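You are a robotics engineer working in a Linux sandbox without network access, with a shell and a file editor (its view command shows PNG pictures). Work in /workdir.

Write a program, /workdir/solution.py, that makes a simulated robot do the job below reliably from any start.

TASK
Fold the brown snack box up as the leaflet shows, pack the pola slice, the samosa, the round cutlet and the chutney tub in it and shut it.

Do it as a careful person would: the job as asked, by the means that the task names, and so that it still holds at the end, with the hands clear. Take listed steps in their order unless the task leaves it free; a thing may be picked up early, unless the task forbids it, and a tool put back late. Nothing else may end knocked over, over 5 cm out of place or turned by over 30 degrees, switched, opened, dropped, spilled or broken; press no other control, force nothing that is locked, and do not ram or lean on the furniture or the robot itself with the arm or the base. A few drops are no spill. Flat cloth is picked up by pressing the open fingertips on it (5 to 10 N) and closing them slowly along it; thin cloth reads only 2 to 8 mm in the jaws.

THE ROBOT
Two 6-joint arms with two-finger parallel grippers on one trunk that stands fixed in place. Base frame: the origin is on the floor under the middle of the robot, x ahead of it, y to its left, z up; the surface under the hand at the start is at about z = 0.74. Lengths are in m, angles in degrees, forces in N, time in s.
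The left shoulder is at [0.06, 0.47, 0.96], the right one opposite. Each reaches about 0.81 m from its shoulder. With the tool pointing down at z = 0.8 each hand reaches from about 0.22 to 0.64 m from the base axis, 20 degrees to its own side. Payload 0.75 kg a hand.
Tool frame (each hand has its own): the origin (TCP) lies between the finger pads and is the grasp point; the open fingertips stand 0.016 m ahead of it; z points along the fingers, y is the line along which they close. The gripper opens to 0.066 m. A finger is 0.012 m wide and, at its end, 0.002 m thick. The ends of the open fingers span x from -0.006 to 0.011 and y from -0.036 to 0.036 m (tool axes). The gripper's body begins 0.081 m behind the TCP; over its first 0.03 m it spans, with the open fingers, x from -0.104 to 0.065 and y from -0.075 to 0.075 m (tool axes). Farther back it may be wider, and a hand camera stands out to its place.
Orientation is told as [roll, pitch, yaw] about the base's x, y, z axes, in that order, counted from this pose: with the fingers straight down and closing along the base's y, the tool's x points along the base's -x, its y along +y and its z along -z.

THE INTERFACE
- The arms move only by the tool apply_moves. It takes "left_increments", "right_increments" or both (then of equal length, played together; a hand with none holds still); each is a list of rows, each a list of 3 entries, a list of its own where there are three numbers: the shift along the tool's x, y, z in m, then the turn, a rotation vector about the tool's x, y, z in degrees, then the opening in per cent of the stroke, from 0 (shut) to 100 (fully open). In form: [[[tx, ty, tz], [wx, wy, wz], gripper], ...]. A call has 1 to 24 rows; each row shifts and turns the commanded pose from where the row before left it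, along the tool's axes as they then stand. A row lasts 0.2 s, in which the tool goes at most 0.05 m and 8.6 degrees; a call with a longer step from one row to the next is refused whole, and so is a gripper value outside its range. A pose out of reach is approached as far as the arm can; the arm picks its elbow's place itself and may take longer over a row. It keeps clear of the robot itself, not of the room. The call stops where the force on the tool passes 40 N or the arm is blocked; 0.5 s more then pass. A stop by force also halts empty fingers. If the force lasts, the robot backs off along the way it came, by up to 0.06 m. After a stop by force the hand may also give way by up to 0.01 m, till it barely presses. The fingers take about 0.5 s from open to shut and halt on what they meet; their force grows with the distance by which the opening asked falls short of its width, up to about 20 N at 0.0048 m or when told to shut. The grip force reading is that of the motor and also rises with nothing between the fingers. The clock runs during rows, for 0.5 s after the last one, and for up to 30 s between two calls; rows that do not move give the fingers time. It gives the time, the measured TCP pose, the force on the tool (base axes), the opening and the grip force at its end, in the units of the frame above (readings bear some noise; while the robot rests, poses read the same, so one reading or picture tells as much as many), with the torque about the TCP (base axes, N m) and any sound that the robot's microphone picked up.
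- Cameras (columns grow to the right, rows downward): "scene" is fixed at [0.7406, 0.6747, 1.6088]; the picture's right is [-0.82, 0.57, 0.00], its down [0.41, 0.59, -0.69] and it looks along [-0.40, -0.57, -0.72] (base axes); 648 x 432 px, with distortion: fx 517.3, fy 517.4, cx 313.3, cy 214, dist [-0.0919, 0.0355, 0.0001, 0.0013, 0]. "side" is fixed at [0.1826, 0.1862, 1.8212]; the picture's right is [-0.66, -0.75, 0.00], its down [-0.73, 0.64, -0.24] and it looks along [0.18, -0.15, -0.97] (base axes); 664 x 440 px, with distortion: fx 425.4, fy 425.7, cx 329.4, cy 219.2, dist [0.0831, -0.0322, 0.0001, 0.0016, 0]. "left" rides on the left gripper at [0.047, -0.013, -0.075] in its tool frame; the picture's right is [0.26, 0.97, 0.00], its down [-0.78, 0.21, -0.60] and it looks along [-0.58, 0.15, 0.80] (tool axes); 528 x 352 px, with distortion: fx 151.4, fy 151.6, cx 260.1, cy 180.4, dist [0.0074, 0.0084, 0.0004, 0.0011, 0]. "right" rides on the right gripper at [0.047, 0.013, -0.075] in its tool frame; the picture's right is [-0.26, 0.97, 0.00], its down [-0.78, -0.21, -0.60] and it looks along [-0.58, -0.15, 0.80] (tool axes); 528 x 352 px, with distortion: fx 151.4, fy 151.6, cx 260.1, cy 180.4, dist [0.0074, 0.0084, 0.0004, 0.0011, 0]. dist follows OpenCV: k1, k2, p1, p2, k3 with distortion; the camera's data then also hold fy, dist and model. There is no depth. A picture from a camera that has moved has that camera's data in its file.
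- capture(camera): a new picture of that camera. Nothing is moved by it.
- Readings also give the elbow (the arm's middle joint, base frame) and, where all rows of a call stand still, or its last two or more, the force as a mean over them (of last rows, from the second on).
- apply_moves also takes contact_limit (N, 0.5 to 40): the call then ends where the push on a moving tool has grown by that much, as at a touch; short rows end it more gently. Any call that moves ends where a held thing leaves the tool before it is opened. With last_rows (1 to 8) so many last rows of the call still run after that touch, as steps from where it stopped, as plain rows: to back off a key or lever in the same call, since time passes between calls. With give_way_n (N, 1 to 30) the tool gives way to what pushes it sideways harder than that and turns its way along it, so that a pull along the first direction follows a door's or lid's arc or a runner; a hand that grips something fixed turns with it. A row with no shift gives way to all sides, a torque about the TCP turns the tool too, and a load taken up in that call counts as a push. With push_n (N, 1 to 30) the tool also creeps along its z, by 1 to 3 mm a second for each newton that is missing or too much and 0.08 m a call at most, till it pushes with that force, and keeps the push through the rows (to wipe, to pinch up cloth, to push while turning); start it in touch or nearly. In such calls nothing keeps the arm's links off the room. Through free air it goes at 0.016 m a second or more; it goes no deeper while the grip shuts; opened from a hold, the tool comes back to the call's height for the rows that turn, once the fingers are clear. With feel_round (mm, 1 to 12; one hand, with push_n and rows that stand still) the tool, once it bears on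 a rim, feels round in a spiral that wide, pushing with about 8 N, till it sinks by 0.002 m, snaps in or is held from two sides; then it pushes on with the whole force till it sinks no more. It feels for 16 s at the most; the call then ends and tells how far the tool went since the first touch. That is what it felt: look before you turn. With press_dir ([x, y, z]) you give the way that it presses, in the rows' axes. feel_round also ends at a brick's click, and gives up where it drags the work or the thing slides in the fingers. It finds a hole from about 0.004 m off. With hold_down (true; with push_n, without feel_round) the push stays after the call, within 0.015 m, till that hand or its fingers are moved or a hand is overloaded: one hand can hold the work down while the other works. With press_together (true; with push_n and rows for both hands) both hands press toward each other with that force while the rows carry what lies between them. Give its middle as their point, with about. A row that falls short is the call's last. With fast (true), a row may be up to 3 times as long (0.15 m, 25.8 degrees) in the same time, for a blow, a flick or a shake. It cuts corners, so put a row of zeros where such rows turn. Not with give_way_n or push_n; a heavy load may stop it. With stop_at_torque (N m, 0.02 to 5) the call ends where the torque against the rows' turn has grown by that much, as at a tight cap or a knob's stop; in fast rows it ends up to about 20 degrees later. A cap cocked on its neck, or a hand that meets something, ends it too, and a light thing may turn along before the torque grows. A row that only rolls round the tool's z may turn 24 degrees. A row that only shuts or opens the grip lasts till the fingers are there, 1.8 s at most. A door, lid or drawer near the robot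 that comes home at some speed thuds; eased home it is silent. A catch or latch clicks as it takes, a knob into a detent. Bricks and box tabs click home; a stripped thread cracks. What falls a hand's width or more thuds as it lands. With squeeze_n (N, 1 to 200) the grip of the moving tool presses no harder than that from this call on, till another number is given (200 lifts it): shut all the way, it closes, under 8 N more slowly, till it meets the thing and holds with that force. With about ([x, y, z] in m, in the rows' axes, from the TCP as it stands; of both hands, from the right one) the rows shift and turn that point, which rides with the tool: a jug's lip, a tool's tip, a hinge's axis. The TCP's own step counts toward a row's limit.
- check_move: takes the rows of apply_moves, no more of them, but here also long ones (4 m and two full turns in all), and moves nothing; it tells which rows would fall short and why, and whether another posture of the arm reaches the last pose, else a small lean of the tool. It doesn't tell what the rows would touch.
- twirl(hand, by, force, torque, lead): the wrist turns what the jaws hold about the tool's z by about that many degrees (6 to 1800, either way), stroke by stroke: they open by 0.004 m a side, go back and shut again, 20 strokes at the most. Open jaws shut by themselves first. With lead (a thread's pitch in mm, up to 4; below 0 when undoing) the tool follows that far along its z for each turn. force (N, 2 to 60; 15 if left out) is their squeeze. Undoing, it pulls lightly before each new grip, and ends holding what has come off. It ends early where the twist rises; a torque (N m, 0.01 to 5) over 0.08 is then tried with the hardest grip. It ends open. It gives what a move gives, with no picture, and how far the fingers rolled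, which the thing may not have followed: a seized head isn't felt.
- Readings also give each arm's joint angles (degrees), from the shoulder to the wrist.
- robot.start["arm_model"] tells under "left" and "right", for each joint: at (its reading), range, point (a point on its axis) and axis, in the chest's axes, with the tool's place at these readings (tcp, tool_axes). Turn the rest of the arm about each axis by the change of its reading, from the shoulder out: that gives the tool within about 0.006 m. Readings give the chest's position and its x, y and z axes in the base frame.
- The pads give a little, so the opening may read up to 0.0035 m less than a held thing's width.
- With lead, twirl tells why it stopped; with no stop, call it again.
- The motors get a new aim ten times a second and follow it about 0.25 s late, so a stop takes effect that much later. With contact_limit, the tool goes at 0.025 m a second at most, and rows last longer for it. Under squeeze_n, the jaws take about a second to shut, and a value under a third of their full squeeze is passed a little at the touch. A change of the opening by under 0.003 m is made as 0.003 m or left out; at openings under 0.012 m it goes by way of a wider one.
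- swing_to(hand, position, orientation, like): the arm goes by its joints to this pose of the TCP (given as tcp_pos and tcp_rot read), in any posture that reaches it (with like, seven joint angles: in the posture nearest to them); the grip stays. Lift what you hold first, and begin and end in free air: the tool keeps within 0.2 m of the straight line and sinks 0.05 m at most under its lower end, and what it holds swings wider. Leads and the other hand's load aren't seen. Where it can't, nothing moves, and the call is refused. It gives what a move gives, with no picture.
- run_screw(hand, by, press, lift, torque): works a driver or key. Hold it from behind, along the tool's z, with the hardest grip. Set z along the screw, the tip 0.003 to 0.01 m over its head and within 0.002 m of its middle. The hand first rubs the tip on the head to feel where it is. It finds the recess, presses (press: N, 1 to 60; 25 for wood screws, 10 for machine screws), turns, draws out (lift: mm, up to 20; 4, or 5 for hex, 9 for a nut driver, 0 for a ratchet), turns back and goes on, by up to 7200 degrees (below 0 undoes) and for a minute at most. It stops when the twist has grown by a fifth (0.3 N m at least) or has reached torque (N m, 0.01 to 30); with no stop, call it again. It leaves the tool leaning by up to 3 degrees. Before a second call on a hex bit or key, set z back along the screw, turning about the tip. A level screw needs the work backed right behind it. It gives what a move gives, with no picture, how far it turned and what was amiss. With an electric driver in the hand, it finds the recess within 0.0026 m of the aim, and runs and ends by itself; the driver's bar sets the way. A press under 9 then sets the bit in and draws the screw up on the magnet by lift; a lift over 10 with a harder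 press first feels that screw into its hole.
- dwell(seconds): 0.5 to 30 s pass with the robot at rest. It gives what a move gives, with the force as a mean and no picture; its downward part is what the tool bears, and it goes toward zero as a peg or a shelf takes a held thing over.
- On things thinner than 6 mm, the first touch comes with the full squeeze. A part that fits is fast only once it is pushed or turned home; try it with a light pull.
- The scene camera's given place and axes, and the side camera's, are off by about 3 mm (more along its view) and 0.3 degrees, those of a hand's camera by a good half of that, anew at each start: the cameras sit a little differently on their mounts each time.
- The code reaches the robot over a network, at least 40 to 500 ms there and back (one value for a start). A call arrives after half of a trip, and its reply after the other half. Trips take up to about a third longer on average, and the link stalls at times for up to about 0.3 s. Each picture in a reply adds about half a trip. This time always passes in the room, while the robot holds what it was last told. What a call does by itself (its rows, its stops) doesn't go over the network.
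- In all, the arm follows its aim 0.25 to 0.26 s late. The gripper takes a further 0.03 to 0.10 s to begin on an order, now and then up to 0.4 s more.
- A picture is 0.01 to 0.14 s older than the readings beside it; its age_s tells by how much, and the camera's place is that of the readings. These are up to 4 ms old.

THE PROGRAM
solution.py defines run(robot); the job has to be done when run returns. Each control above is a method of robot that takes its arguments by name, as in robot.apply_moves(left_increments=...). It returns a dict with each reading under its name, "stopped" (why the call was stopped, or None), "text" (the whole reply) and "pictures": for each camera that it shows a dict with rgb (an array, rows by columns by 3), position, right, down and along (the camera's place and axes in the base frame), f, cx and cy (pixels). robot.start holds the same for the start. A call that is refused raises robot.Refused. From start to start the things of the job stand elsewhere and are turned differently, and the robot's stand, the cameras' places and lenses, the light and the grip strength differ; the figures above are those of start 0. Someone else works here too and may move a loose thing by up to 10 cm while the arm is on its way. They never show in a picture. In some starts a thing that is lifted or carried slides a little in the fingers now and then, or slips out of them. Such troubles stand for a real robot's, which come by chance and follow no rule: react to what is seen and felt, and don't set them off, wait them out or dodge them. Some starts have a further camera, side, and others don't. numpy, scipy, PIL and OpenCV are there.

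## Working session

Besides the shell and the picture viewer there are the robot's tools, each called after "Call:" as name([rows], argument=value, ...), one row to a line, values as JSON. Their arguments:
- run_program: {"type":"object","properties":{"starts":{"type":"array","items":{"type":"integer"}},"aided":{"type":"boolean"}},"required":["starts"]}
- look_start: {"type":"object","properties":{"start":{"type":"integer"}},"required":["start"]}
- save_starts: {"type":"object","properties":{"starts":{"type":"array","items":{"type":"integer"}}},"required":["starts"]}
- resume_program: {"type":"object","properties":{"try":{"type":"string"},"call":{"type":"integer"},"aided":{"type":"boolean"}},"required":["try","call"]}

Start 0 reads:
time: 0.0
left_tcp_pos: [0.3366, 0.1073, 0.9889]
left_tcp_rot: [1.0, 0.8, -0.2]
left_wrist_force: [-0.5, -0.5, -0.5]
left_ft_torque: [0.02, 0.01, 0.0]
left_opening: 0.0659
left_grasp_force: 0.1
left_joint angles: [52.7, 20.8, 0.0, 75.0, 0.1, 85.5, 52.4]
left_elbow: [0.1579, 0.341, 1.2188]
right_tcp_pos: [0.3189, -0.1521, 1.0333]
right_tcp_rot: [-1.0, 0.9, 0.2]
right_wrist_force: [0.4, -0.6, 0.2]
right_ft_torque: [0.0, 0.0, -0.03]
right_opening: 0.0659
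right_grasp_force: 0.0
right_joint angles: [50.8, 10.8, 0.0, 81.2, 0.1, 89.3, 50.6]
right_elbow: [0.1318, -0.3812, 1.2441]
chest position: [0.0002, -0.0, 0.9598]
chest axes: [[1.0, 0.0, 0.0], [0.0, 1.0, 0.0], [0.0, 0.0, 1.0]]
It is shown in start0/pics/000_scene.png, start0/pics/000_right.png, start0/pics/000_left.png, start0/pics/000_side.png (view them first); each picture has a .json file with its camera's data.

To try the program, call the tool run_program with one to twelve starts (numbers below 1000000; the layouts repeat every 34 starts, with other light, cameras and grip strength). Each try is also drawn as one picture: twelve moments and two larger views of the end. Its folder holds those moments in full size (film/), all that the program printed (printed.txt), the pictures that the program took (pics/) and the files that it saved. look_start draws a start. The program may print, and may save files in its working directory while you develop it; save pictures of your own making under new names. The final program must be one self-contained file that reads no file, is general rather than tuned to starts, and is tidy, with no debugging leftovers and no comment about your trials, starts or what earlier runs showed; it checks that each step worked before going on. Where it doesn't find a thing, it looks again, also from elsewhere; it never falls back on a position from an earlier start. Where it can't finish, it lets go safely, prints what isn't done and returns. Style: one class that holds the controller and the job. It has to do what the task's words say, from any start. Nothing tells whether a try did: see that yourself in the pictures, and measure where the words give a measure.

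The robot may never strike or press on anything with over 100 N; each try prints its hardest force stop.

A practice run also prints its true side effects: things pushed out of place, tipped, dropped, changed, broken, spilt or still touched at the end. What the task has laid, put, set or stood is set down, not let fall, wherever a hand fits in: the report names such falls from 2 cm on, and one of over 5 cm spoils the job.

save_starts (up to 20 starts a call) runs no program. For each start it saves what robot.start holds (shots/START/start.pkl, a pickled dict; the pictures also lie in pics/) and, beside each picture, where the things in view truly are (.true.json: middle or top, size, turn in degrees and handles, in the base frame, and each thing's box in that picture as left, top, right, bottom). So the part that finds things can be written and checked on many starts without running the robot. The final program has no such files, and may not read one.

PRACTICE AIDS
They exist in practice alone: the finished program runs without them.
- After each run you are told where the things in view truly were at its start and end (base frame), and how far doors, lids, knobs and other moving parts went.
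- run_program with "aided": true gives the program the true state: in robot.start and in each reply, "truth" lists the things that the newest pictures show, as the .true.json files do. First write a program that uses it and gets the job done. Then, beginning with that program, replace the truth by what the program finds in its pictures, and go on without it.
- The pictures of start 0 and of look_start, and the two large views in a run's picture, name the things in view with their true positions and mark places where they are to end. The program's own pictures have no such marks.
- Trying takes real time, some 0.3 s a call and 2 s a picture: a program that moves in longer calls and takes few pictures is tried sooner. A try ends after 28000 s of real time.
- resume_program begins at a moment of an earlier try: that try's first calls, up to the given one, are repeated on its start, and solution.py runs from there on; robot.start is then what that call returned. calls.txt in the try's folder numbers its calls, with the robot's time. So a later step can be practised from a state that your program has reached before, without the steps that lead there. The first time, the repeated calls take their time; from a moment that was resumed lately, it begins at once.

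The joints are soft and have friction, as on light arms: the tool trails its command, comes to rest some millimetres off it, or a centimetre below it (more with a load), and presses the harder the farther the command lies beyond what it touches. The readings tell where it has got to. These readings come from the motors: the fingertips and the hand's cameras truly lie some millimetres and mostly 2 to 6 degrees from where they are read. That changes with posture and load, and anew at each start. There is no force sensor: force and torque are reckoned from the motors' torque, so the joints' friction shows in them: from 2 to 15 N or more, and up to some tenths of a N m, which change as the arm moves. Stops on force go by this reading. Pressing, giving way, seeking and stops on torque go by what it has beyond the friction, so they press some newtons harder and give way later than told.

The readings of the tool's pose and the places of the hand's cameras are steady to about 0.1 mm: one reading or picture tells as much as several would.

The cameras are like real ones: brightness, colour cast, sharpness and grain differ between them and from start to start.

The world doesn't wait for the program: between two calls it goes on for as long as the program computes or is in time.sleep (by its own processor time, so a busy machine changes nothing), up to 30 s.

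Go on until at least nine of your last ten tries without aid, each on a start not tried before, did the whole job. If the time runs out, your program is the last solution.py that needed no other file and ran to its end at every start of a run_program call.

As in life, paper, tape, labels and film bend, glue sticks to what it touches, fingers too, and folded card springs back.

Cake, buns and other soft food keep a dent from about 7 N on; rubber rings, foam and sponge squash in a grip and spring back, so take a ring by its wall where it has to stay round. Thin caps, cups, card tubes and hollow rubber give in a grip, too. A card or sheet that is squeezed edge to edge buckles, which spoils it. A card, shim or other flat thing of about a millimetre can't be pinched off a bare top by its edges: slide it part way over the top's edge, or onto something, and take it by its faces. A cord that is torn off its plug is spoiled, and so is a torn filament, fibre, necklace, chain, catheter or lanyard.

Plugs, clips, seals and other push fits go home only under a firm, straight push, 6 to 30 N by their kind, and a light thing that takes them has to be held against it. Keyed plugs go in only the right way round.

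```bash
cd /workdir; ls -laR . | head -50; cat start0/pics/*.json; nproc; python3 -c "import cv2, scipy, numpy; print(cv2.__version__, scipy.__version__, numpy.__version__)"; pip list 2>/dev/null
```

```text
.:
total 16
drwxr-xr-x  4 agent agent 4096 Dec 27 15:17 .
drwxr-xr-x 22 root  root  4096 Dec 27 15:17 ..
drwxr-xr-x  2 agent agent 4096 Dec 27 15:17 pics
drwxr-xr-x  3 agent agent 4096 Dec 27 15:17 start0

./pics:
total 8
drwxr-xr-x 2 agent agent 4096 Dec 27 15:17 .
drwxr-xr-x 4 agent agent 4096 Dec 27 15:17 ..

./start0:
total 12
drwxr-xr-x 3 agent agent 4096 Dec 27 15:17 .
drwxr-xr-x 4 agent agent 4096 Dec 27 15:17 ..
drwxr-xr-x 2 agent agent 4096 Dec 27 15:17 pics

./start0/pics:
total 1440
drwxr-xr-x 2 agent agent   4096 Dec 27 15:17 .
drwxr-xr-x 3 agent agent   4096 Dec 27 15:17 ..
-rw-r--r-- 1 agent agent    273 Jan  1  1970 000_left.json
-rw-r--r-- 1 agent agent 290361 Jan  1  1970 000_left.png
-rw-r--r-- 1 agent agent    275 Jan  1  1970 000_right.json
-rw-r--r-- 1 agent agent 295781 Jan  1  1970 000_right.png
-rw-r--r-- 1 agent agent    276 Jan  1  1970 000_scene.json
-rw-r--r-- 1 agent agent 457127 Jan  1  1970 000_scene.png
-rw-r--r-- 1 agent agent    275 Jan  1  1970 000_side.json
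-rw-r--r-- 1 agent agent 397879 Jan  1  1970 000_side.png
{"position": [0.2902, 0.0938, 1.0647], "right": [-0.2523, 0.9674, 0.0219], "down": [0.7844, 0.1912, 0.5901], "along": [0.5667, 0.1661, -0.807], "f": 151.4, "cx": 260.1, "cy": 180.4, "fy": 151.6, "dist": [0.0074, 0.0084, 0.0004, 0.0011, 0], "model": "radial", "age_s": 0.05}{"position": [0.273, -0.1382, 1.1096], "right": [0.2532, 0.9672, -0.0189], "down": [0.7846, -0.1939, 0.5889], "along": [0.566, -0.1639, -0.808], "f": 151.4, "cx": 260.1, "cy": 180.4, "fy": 151.6, "dist": [0.0074, 0.0084, 0.0004, 0.0011, 0], "model": "radial", "age_s": 0.039}{"position": [0.7406, 0.6747, 1.6088], "right": [-0.8215, 0.5702, 0.0], "down": [0.4104, 0.5913, -0.6942], "along": [-0.3958, -0.5703, -0.7198], "f": 517.3, "cx": 313.3, "cy": 214.0, "fy": 517.4, "dist": [-0.0919, 0.0355, 0.0001, 0.0013, 0], "model": "radial", "age_s": 0.038}{"position": [0.1826, 0.1862, 1.8212], "right": [-0.6588, -0.7523, 0.0], "down": [-0.7312, 0.6403, -0.2353], "along": [0.177, -0.155, -0.9719], "f": 425.4, "cx": 329.4, "cy": 219.2, "fy": 425.7, "dist": [0.0831, -0.0322, 0.0001, 0.0016, 0], "model": "radial", "age_s": 0.031}2
4.12.0 1.16.1 2.3.5
```

View /workdir/start0/pics/000_scene.png

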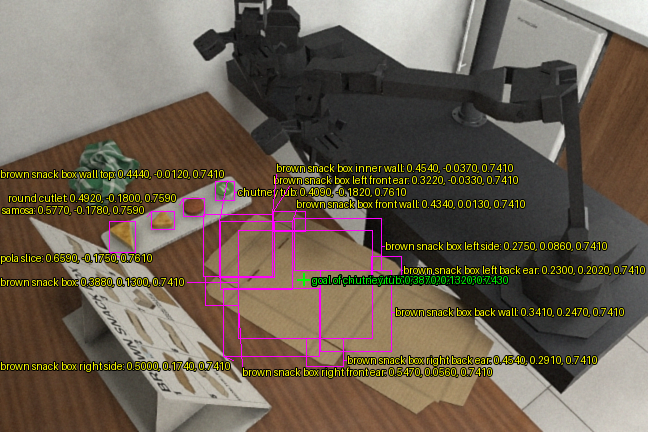

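View /workdir/start0/pics/000_side.png

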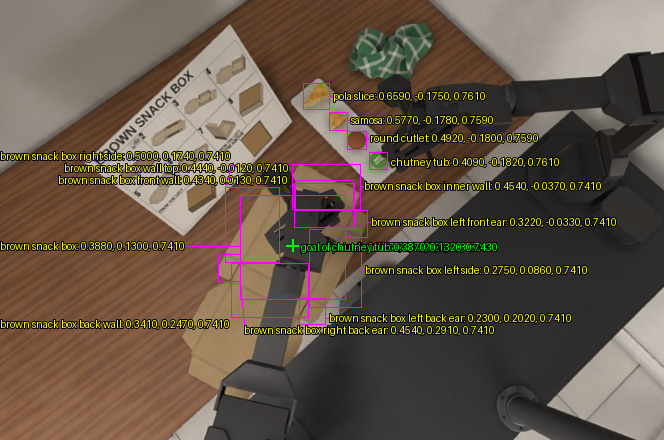

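View /workdir/start0/pics/000_left.png

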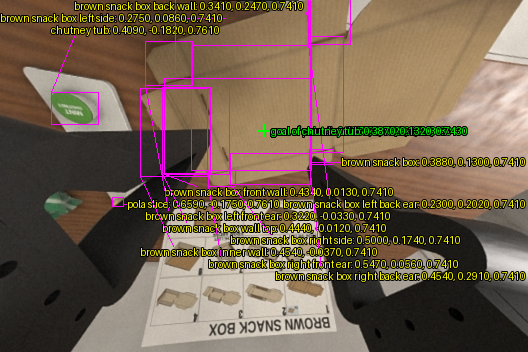

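View /workdir/start0/pics/000_right.png

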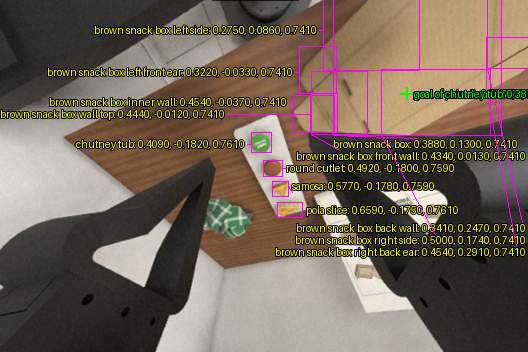

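Call:
save_starts(starts=[0,1,2,3,4,5,6,7,8,9,10,11,12,13,14,15,16,17,18,19])

```text
shots/0: start.pkl, pics/000_scene.true.json, pics/000_right.true.json, pics/000_left.true.json, pics/000_side.true.json
shots/1: start.pkl, pics/000_scene.true.json, pics/000_right.true.json, pics/000_left.true.json, pics/000_side.true.json
shots/2: start.pkl, pics/000_scene.true.json, pics/000_right.true.json, pics/000_left.true.json, pics/000_side.true.json
shots/3: start.pkl, pics/000_scene.true.json, pics/000_right.true.json, pics/000_left.true.json, pics/000_side.true.json
shots/4: start.pkl, pics/000_scene.true.json, pics/000_right.true.json, pics/000_left.true.json, pics/000_side.true.json
shots/5: start.pkl, pics/000_scene.true.json, pics/000_right.true.json, pics/000_left.true.json, pics/000_side.true.json
shots/6: start.pkl, pics/000_scene.true.json, pics/000_right.true.json, pics/000_left.true.json, pics/000_side.true.json
shots/7: start.pkl, pics/000_scene.true.json, pics/000_right.true.json, pics/000_left.true.json, pics/000_side.true.json
shots/8: start.pkl, pics/000_scene.true.json, pics/000_right.true.json, pics/000_left.true.json, pics/000_side.true.json
shots/9: start.pkl, pics/000_scene.true.json, pics/000_right.true.json, pics/000_left.true.json, pics/000_side.true.json
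shots/10: start.pkl, pics/000_scene.true.json, pics/000_right.true.json, pics/000_left.true.json, pics/000_side.true.json
shots/11: start.pkl, pics/000_scene.true.json, pics/000_right.true.json, pics/000_left.true.json, pics/000_side.true.json
shots/12: start.pkl, pics/000_scene.true.json, pics/000_right.true.json, pics/000_left.true.json, pics/000_side.true.json
shots/13: start.pkl, pics/000_scene.true.json, pics/000_right.true.json, pics/000_left.true.json, pics/000_side.true.json
shots/14: start.pkl, pics/000_scene.true.json, pics/000_right.true.json, pics/000_left.true.json, pics/000_side.true.json
shots/15: start.pkl, pics/000_scene.true.json, pics/000_right.true.json, pics/000_left.true.json, pics/000_side.true.json
shots/16: start.pkl, pics/000_scene.true.json, pics/000_right.true.json, pics/000_left.true.json, pics/000_side.true.json
shots/17: start.pkl, pics/000_scene.true.json, pics/000_right.true.json, pics/000_left.true.json, pics/000_side.true.json
shots/18: start.pkl, pics/000_scene.true.json, pics/000_right.true.json, pics/000_left.true.json, pics/000_side.true.json
shots/19: start.pkl, pics/000_scene.true.json, pics/000_right.true.json, pics/000_left.true.json, pics/000_side.true.json
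```

```bash
cd /workdir; ls shots/0 shots/0/pics; cat shots/0/pics/000_scene.true.json; python3 -c "
import pickle
d=pickle.load(open('shots/0/start.pkl','rb'))
for k,v in d.items():
    if k!='pictures': print(k, repr(v))
print({k:list(v.keys()) for k,v in d['pictures'].items()})
"
```

```text
shots/0:
pics
start.pkl

shots/0/pics:
000_left.json
000_left.png
000_left.true.json
000_right.json
000_right.png
000_right.true.json
000_scene.json
000_scene.png
000_scene.true.json
000_side.json
000_side.png
000_side.true.json
{"time_s": 0.0, "things": [{"name": "brown snack box", "centre": [0.388, 0.13, 0.741], "size": [0.193, 0.203, 0.003], "yaw": 22.0, "tilt": 0, "foot_top_z": [0.74, 0.743], "box": [238, 230, 372, 338]}, {"name": "pola slice", "centre": [0.659, -0.175, 0.761], "size": [0.079, 0.048, 0.022], "yaw": -89.0, "tilt": 0, "foot_top_z": [0.75, 0.772], "box": [109, 221, 135, 252]}, {"name": "brown snack box inside", "top": [0.387, 0.132, 0.743], "size": [0.166, 0.166], "yaw": 22.0}, {"name": "samosa", "centre": [0.577, -0.178, 0.759], "size": [0.05, 0.045, 0.019], "yaw": -89.0, "tilt": 0, "foot_top_z": [0.75, 0.769], "box": [151, 211, 174, 229]}, {"name": "round cutlet", "centre": [0.492, -0.18, 0.759], "size": [0.05, 0.05, 0.019], "yaw": 91.0, "tilt": 0, "foot_top_z": [0.75, 0.769], "box": [183, 198, 204, 216]}, {"name": "chutney tub", "centre": [0.409, -0.182, 0.761], "size": [0.047, 0.047, 0.023], "yaw": -89.0, "tilt": 0, "foot_top_z": [0.75, 0.773], "box": [215, 181, 234, 200]}, {"name": "brown snack box left side", "centre": [0.275, 0.086, 0.741], "moves": "turns", "axis": [-0.37, 0.93, 0.0], "pivot": [0.298, 0.095, 0.741], "now": 0.0, "shut_open": [90.0, 0.0], "box": [294, 218, 381, 270]}, {"name": "brown snack box front wall", "centre": [0.434, 0.013, 0.741],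 "moves": "turns", "axis": [-0.93, -0.37, 0.0], "pivot": [0.425, 0.036, 0.741], "now": -0.0, "shut_open": [90.0, 0.0], "box": [220, 221, 292, 289]}, {"name": "brown snack box back wall", "centre": [0.341, 0.247, 0.741], "moves": "turns", "axis": [0.93, 0.37, 0.0], "pivot": [0.35, 0.225, 0.741], "now": -0.0, "shut_open": [90.0, 0.0], "box": [320, 270, 391, 351]}, {"name": "brown snack box left front ear", "centre": [0.322, -0.033, 0.741], "handles": [[0.34, -0.05, 0.741]], "moves": "turns", "axis": [-0.93, -0.37, 0.0], "pivot": [0.311, -0.006, 0.741], "now": -0.0, "shut_open": [90.0, 0.0], "box": [273, 211, 305, 231]}, {"name": "brown snack box left back ear", "centre": [0.23, 0.202, 0.741], "handles": [[0.231, 0.225, 0.741]], "moves": "turns", "axis": [0.93, 0.37, 0.0], "pivot": [0.239, 0.177, 0.741], "now": 0.0, "shut_open": [90.0, 0.0], "box": [371, 256, 401, 281]}, {"name": "brown snack box wall top", "centre": [0.444, -0.012, 0.741], "moves": "turns", "axis": [-0.93, -0.37, 0.0], "pivot": [0.443, -0.009, 0.741], "now": -0.0, "shut_open": [90.0, 0.0], "box": [219, 221, 274, 277]}, {"name": "brown snack box right side", "centre": [0.5, 0.174, 0.741], "moves": "turns", "axis": [0.37, -0.93, 0.0], "pivot": [0.477, 0.166, 0.741], "now": 0.0, "shut_open": [90.0, 0.0], "box": [223, 288, 319, 356]}, {"name": "brown snack box inner wall", "centre": [0.454, -0.037, 0.741], "handles": [[0.46, -0.052, 0.741]], "moves": "turns", "axis": [-0.93, -0.37, 0.0], "pivot": [0.445, -0.015, 0.741], "now": 0.0, "shut_open": [90.0, 0.0], "box": [203, 214, 272, 276]}, {"name": "brown snack box right front ear", "centre": [0.547, 0.056, 0.741], "handles": [[0.551, 0.033, 0.741]], "moves": "turns", "axis": [-0.93, -0.37, 0.0], "pivot": [0.536, 0.083, 0.741], "now": -0.0, "shut_open": [90.0, 0.0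], "box": [205, 276, 238, 305]}, {"name": "brown snack box right back ear", "centre": [0.454, 0.291, 0.741], "handles": [[0.442, 0.308, 0.741]], "moves": "turns", "axis": [0.93, 0.37, 0.0], "pivot": [0.464, 0.266, 0.741], "now": 0.0, "shut_open": [90.0, 0.0], "box": [306, 338, 343, 366]}]}stopped None
text 'time: 0.0\nleft_tcp_pos: [0.3366, 0.1073, 0.9889]\nleft_tcp_rot: [1.0, 0.8, -0.2]\nleft_wrist_force: [-0.5, -0.5, -0.5]\nleft_ft_torque: [0.02, 0.01, 0.0]\nleft_opening: 0.0659\nleft_grasp_force: 0.1\nleft_joint angles: [52.7, 20.8, 0.0, 75.0, 0.1, 85.5, 52.4]\nleft_elbow: [0.1579, 0.341, 1.2188]\nright_tcp_pos: [0.3189, -0.1521, 1.0333]\nright_tcp_rot: [-1.0, 0.9, 0.2]\nright_wrist_force: [0.4, -0.6, 0.2]\nright_ft_torque: [0.0, 0.0, -0.03]\nright_opening: 0.0659\nright_grasp_force: 0.0\nright_joint angles: [50.8, 10.8, 0.0, 81.2, 0.1, 89.3, 50.6]\nright_elbow: [0.1318, -0.3812, 1.2441]\nchest position: [0.0002, -0.0, 0.9598]\nchest axes: [[1.0, 0.0, 0.0], [0.0, 1.0, 0.0], [0.0, 0.0, 1.0]]'
time 0.0
left_tcp_pos [0.3366, 0.1073, 0.9889]
left_tcp_rot [1.0, 0.8, -0.2]
left_wrist_force [-0.5, -0.5, -0.5]
left_ft_torque [0.02, 0.01, 0.0]
left_opening 0.0659
left_grasp_force 0.1
left_joint angles [52.7, 20.8, 0.0, 75.0, 0.1, 85.5, 52.4]
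left_elbow [0.1579, 0.341, 1.2188]
right_tcp_pos [0.3189, -0.1521, 1.0333]
right_tcp_rot [-1.0, 0.9, 0.2]
right_wrist_force [0.4, -0.6, 0.2]
right_ft_torque [0.0, 0.0, -0.03]
right_opening 0.0659
right_grasp_force 0.0
right_joint angles [50.8, 10.8, 0.0, 81.2, 0.1, 89.3, 50.6]
right_elbow [0.1318, -0.3812, 1.2441]
chest position [0.0002, -0.0, 0.9598]
chest axes [[1.0, 0.0, 0.0], [0.0, 1.0, 0.0], [0.0, 0.0, 1.0]]
arm_model {'left': {'at': [52.65, 20.83, 0.0, 75.0, 0.07, 85.49, 52.4], 'range': [[-175.0, 175.0], [-104.0, 70.0], [0.0, 0.0], [2.0, 178.0], [-175.0, 175.0], [-105.0, 126.0], [-175.0, 175.0]], 'point': [[0.06, 0.47, -0.048], [0.06, 0.47, 0.0], [0.06, 0.47, 0.0], [0.1585, 0.3409, 0.2592], [0.2792, 0.1828, 0.2389], [0.3395, 0.1037, 0.2287], [0.338, 0.1055, 0.124]], 'axis': [[0.0, 0.0, -1.0], [0.795, 0.6066, 0.0], [0.0, 0.0, 0.0], [0.795, 0.6066, 0.0], [-0.6035, 0.7909, 0.1016], [0.7949, 0.6067, -0.0013], [0.015, -0.0176, 0.9997]], 'slides': [False, False, False, False, False, False, False], 'tcp': [0.3366, 0.1072, 0.029], 'tool_axes': [[-0.9999, 0.0035, 0.0143], [0.0037, 0.9998, 0.0175], [-0.0142, 0.0176, -0.9997]]}, 'right': {'at': [50.83, 10.79, 0.0, 81.23, 0.08, 89.3, 50.6], 'range': [[-175.0, 175.0], [-104.0, 70.0], [0.0, 0.0], [2.0, 178.0], [-175.0, 175.0], [-105.0, 126.0], [-175.0, 175.0]], 'point': [[0.06, -0.47, -0.0481], [0.06, -0.47, 0.0], [0.06, -0.47, 0.0], [0.1324, -0.3811, 0.2835], [0.2587, -0.2261, 0.2765], [0.3218, -0.1487, 0.2729], [0.3202, -0.1504, 0.1682]], 'axis': [[0.0, 0.0, 1.0], [-0.7753, 0.6316, 0.0], [0.0, 0.0, 0.0], [-0.7753, 0.6316, 0.0], [0.6312, 0.7748, -0.0353], [-0.7752, 0.6317, 0.0014], [-0.0157, -0.017, -0.9997]], 'slides': [False, False, False, False, False, False, False], 'tcp': [0.3188, -0.1521, 0.0733], 'tool_axes': [[-0.9999,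 -0.003, 0.0149], [-0.0033, 0.9999, -0.0169], [-0.0149, -0.017, -0.9997]]}}
{'scene': ['position', 'right', 'down', 'along', 'f', 'cx', 'cy', 'fy', 'dist', 'model', 'age_s', 'rgb'], 'right': ['position', 'right', 'down', 'along', 'f', 'cx', 'cy', 'fy', 'dist', 'model', 'age_s', 'rgb'], 'left': ['position', 'right', 'down', 'along', 'f', 'cx', 'cy', 'fy', 'dist', 'model', 'age_s', 'rgb'], 'side': ['position', 'right', 'down', 'along', 'f', 'cx', 'cy', 'fy', 'dist', 'model', 'age_s', 'rgb']}
```

Call:
save_starts(starts=[20,21,22,23,24,25,26,27,28,29,30,31,32,33])

```text
shots/20: start.pkl, pics/000_scene.true.json, pics/000_right.true.json, pics/000_left.true.json, pics/000_side.true.json
shots/21: start.pkl, pics/000_scene.true.json, pics/000_right.true.json, pics/000_left.true.json, pics/000_side.true.json
shots/22: start.pkl, pics/000_scene.true.json, pics/000_right.true.json, pics/000_left.true.json, pics/000_side.true.json
shots/23: start.pkl, pics/000_scene.true.json, pics/000_right.true.json, pics/000_left.true.json, pics/000_side.true.json
shots/24: start.pkl, pics/000_scene.true.json, pics/000_right.true.json, pics/000_left.true.json, pics/000_side.true.json
shots/25: start.pkl, pics/000_scene.true.json, pics/000_right.true.json, pics/000_left.true.json, pics/000_side.true.json
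shots/26: start.pkl, pics/000_scene.true.json, pics/000_right.true.json, pics/000_left.true.json, pics/000_side.true.json
shots/27: start.pkl, pics/000_scene.true.json, pics/000_right.true.json, pics/000_left.true.json, pics/000_side.true.json
shots/28: start.pkl, pics/000_scene.true.json, pics/000_right.true.json, pics/000_left.true.json, pics/000_side.true.json
shots/29: start.pkl, pics/000_scene.true.json, pics/000_right.true.json, pics/000_left.true.json, pics/000_side.true.json
shots/30: start.pkl, pics/000_scene.true.json, pics/000_right.true.json, pics/000_left.true.json, pics/000_side.true.json
shots/31: start.pkl, pics/000_scene.true.json, pics/000_right.true.json, pics/000_left.true.json, pics/000_side.true.json
shots/32: start.pkl, pics/000_scene.true.json, pics/000_right.true.json, pics/000_left.true.json, pics/000_side.true.json
shots/33: start.pkl, pics/000_scene.true.json, pics/000_right.true.json, pics/000_left.true.json, pics/000_side.true.json
```

```bash
cd /workdir; cat > /workdir/tab.py <<'E'
import json,glob,pickle,numpy as np
for s in range(34):
    d=pickle.load(open(f'shots/{s}/start.pkl','rb'))
    T={}
    for f in glob.glob(f'shots/{s}/pics/*.true.json'):
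        for t in json.load(open(f))['things']: T[t['name']]=t
    b=T['brown snack box']
    print(s,list(d['pictures']),b['centre'],b['size'],b['yaw'],T.get('brown snack box inside',{}).get('size'))
    print('     ',[(k[:4],T[k]['centre'],T[k]['yaw'],T[k]['size']) for k in T if 'box' not in k])
    print('     ', d['pictures']['scene']['position'], d['pictures']['scene']['rgb'].shape, d['pictures']['left']['rgb'].shape,d['pictures']['left']['f'], d['left_tcp_pos'],d['right_tcp_pos'], d['chest position'])
E
python3 tab.py
```

```text
0 ['scene', 'right', 'left', 'side'] [0.388, 0.13, 0.741] [0.193, 0.203, 0.003] 22.0 [0.166, 0.166]
      [('pola', [0.659, -0.175, 0.761], -89.0, [0.079, 0.048, 0.022]), ('samo', [0.577, -0.178, 0.759], -89.0, [0.05, 0.045, 0.019]), ('roun', [0.492, -0.18, 0.759], 91.0, [0.05, 0.05, 0.019]), ('chut', [0.409, -0.182, 0.761], -89.0, [0.047, 0.047, 0.023])]
      [0.7406 0.6747 1.6088] (432, 648, 3) (352, 528, 3) 151.4 [0.3366, 0.1073, 0.9889] [0.3189, -0.1521, 1.0333] [0.0002, -0.0, 0.9598]
1 ['scene', 'right', 'left', 'side'] [0.453, 0.095, 0.741] [0.193, 0.203, 0.003] -8.0 [0.166, 0.166]
      [('pola', [0.338, -0.275, 0.761], 97.0, [0.079, 0.048, 0.022]), ('samo', [0.42, -0.265, 0.759], 97.0, [0.05, 0.045, 0.019]), ('roun', [0.504, -0.255, 0.759], -83.0, [0.05, 0.05, 0.019]), ('chut', [0.587, -0.245, 0.761], 97.0, [0.047, 0.047, 0.023]), ('smal', [0.462, -0.26, 0.745], 97.0, [0.11, 0.34, 0.01])]
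      [0.2501 0.7542 1.4749] (432, 648, 3) (352, 528, 3) 151.4 [0.3444, 0.0752, 0.9745] [0.3417, -0.293, 1.0759] [0.0001, 0.0001, 0.9599]
2 ['scene', 'right', 'left', 'side'] [0.443, 0.119, 0.741] [0.193, 0.203, 0.003] 10.0 [0.166, 0.166]
      [('pola', [0.556, -0.198, 0.761], -77.0, [0.079, 0.048, 0.022]), ('samo', [0.476, -0.218, 0.759], -77.0, [0.05, 0.045, 0.019]), ('roun', [0.394, -0.237, 0.759], 103.0, [0.05, 0.05, 0.019]), ('chut', [0.313, -0.256, 0.761], -77.0, [0.047, 0.047, 0.023]), ('smal', [0.435, -0.227, 0.745], -77.0, [0.11, 0.34, 0.01])]
      [-0.0017 -0.423   1.599 ] (432, 648, 3) (352, 528, 3) 151.4 [0.3489, 0.0518, 0.9801] [0.4152, -0.3102, 1.0157] [-0.0, -0.0001, 0.96]
3 ['scene', 'right', 'left', 'side'] [0.351, 0.113, 0.741] [0.193, 0.203, 0.003] 0.0 [0.166, 0.166]
      [('pola', [0.344, -0.199, 0.761], 71.0, [0.079, 0.048, 0.022]), ('samo', [0.422, -0.225, 0.759], 71.0, [0.05, 0.045, 0.019]), ('roun', [0.502, -0.253, 0.759], -109.0, [0.05, 0.05, 0.019]), ('chut', [0.58, -0.28, 0.761], 71.0, [0.047, 0.047, 0.023]), ('smal', [0.462, -0.239, 0.745], 71.0, [0.11, 0.34, 0.01])]
      [-0.0386 -0.3741  1.6416] (432, 648, 3) (352, 528, 3) 151.4 [0.3437, 0.0798, 0.9818] [0.3845, -0.2393, 1.0429] [-0.0, 0.0002, 0.9601]
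4 ['scene', 'right', 'left', 'side'] [0.41, 0.144, 0.741] [0.193, 0.203, 0.003] -25.0 [0.166, 0.166]
      [('pola', [0.382, -0.2, 0.761], 85.0, [0.079, 0.048, 0.022]), ('samo', [0.464, -0.207, 0.759], 85.0, [0.05, 0.045, 0.019]), ('roun', [0.548, -0.214, 0.759], -95.0, [0.05, 0.05, 0.019]), ('chut', [0.631, -0.221, 0.761], 85.0, [0.047, 0.047, 0.023]), ('smal', [0.506, -0.21, 0.745], 85.0, [0.11, 0.34, 0.01])]
      [0.2617 0.807  1.5196] (432, 648, 3) (352, 528, 3) 151.4 [0.2831, 0.0622, 1.0475] [0.367, -0.1976, 0.9752] [-0.0002, 0.0, 0.96]
5 ['scene', 'right', 'left', 'side'] [0.431, 0.117, 0.741] [0.193, 0.203, 0.003] 8.0 [0.166, 0.166]
      [('pola', [0.438, -0.215, 0.761], 83.0, [0.079, 0.048, 0.022]), ('samo', [0.52, -0.225, 0.759], 83.0, [0.05, 0.045, 0.019]), ('roun', [0.604, -0.235, 0.759], -97.0, [0.05, 0.05, 0.019]), ('chut', [0.686, -0.246, 0.761], 83.0, [0.047, 0.047, 0.023]), ('smal', [0.562, -0.23, 0.745], 83.0, [0.11, 0.34, 0.01])]
      [0.0429 1.0433 1.7134] (432, 648, 3) (352, 528, 3) 151.4 [0.3423, 0.0857, 0.9648] [0.387, -0.2386, 1.0215] [-0.0001, 0.0001, 0.9601]
6 ['scene', 'right', 'left', 'side'] [0.349, 0.02, 0.741] [0.193, 0.203, 0.003] -9.0 [0.166, 0.166]
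      [('pola', [0.59, -0.346, 0.761], -91.0, [0.079, 0.048, 0.022]), ('samo', [0.507, -0.345, 0.759], -91.0, [0.05, 0.045, 0.019]), ('roun', [0.423, -0.344, 0.759], 89.0, [0.05, 0.05, 0.019]), ('chut', [0.34, -0.342, 0.761], -91.0, [0.047, 0.047, 0.023])]
      [-0.0118 -0.4787  1.615 ] (432, 648, 3) (352, 528, 3) 151.4 [0.3518, 0.0218, 1.0046] [0.3733, -0.4494, 1.046] [-0.0, -0.0, 0.9599]
7 ['scene', 'right', 'left', 'side'] [0.364, 0.141, 0.741] [0.193, 0.203, 0.003] -1.0 [0.166, 0.166]Traceback (most recent call last):
  File "/workdir/tab.py", line 9, in <module>
    print('     ',[(k[:4],T[k]['centre'],T[k]['yaw'],T[k]['size']) for k in T if 'box' not in k])
                                         ~~~~^^^^^^^
KeyError: 'yaw'
```

```bash
cd /workdir; cat > mont.py <<'E'
import sys,cv2,numpy as np
def mont(files,out,cols=4,w=480,labels=None):
    ims=[]
    for i,f in enumerate(files):
        im=cv2.imread(f) if isinstance(f,str) else f
        im=cv2.resize(im,(w,int(w*2/3)),interpolation=cv2.INTER_AREA if im.shape[1]>w else cv2.INTER_CUBIC)
        cv2.putText(im,str(labels[i] if labels else i),(5,18),0,0.6,(0,255,255),2)
        ims.append(im)
    while len(ims)%cols: ims.append(np.zeros_like(ims[0]))
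    cv2.imwrite(out,np.vstack([np.hstack(ims[i:i+cols]) for i in range(0,len(ims),cols)]))
if __name__=='__main__':
    mont(sys.argv[4:],sys.argv[1],int(sys.argv[2]),int(sys.argv[3]),labels=[f.split('/')[-1][:-4] for f in sys.argv[4:]])
E
mkdir -p v; python3 -c "
from mont import *
mont([f'shots/{s}/pics/000_scene.png' for s in range(12)],'v/a.png',3,640)
im=cv2.imread('shots/0/pics/000_side.png'); cv2.imwrite('v/b.png',cv2.resize(im[10:420,60:440],None,fx=3,fy=3,interpolation=cv2.INTER_CUBIC))
"
```

```text
(no output)
```

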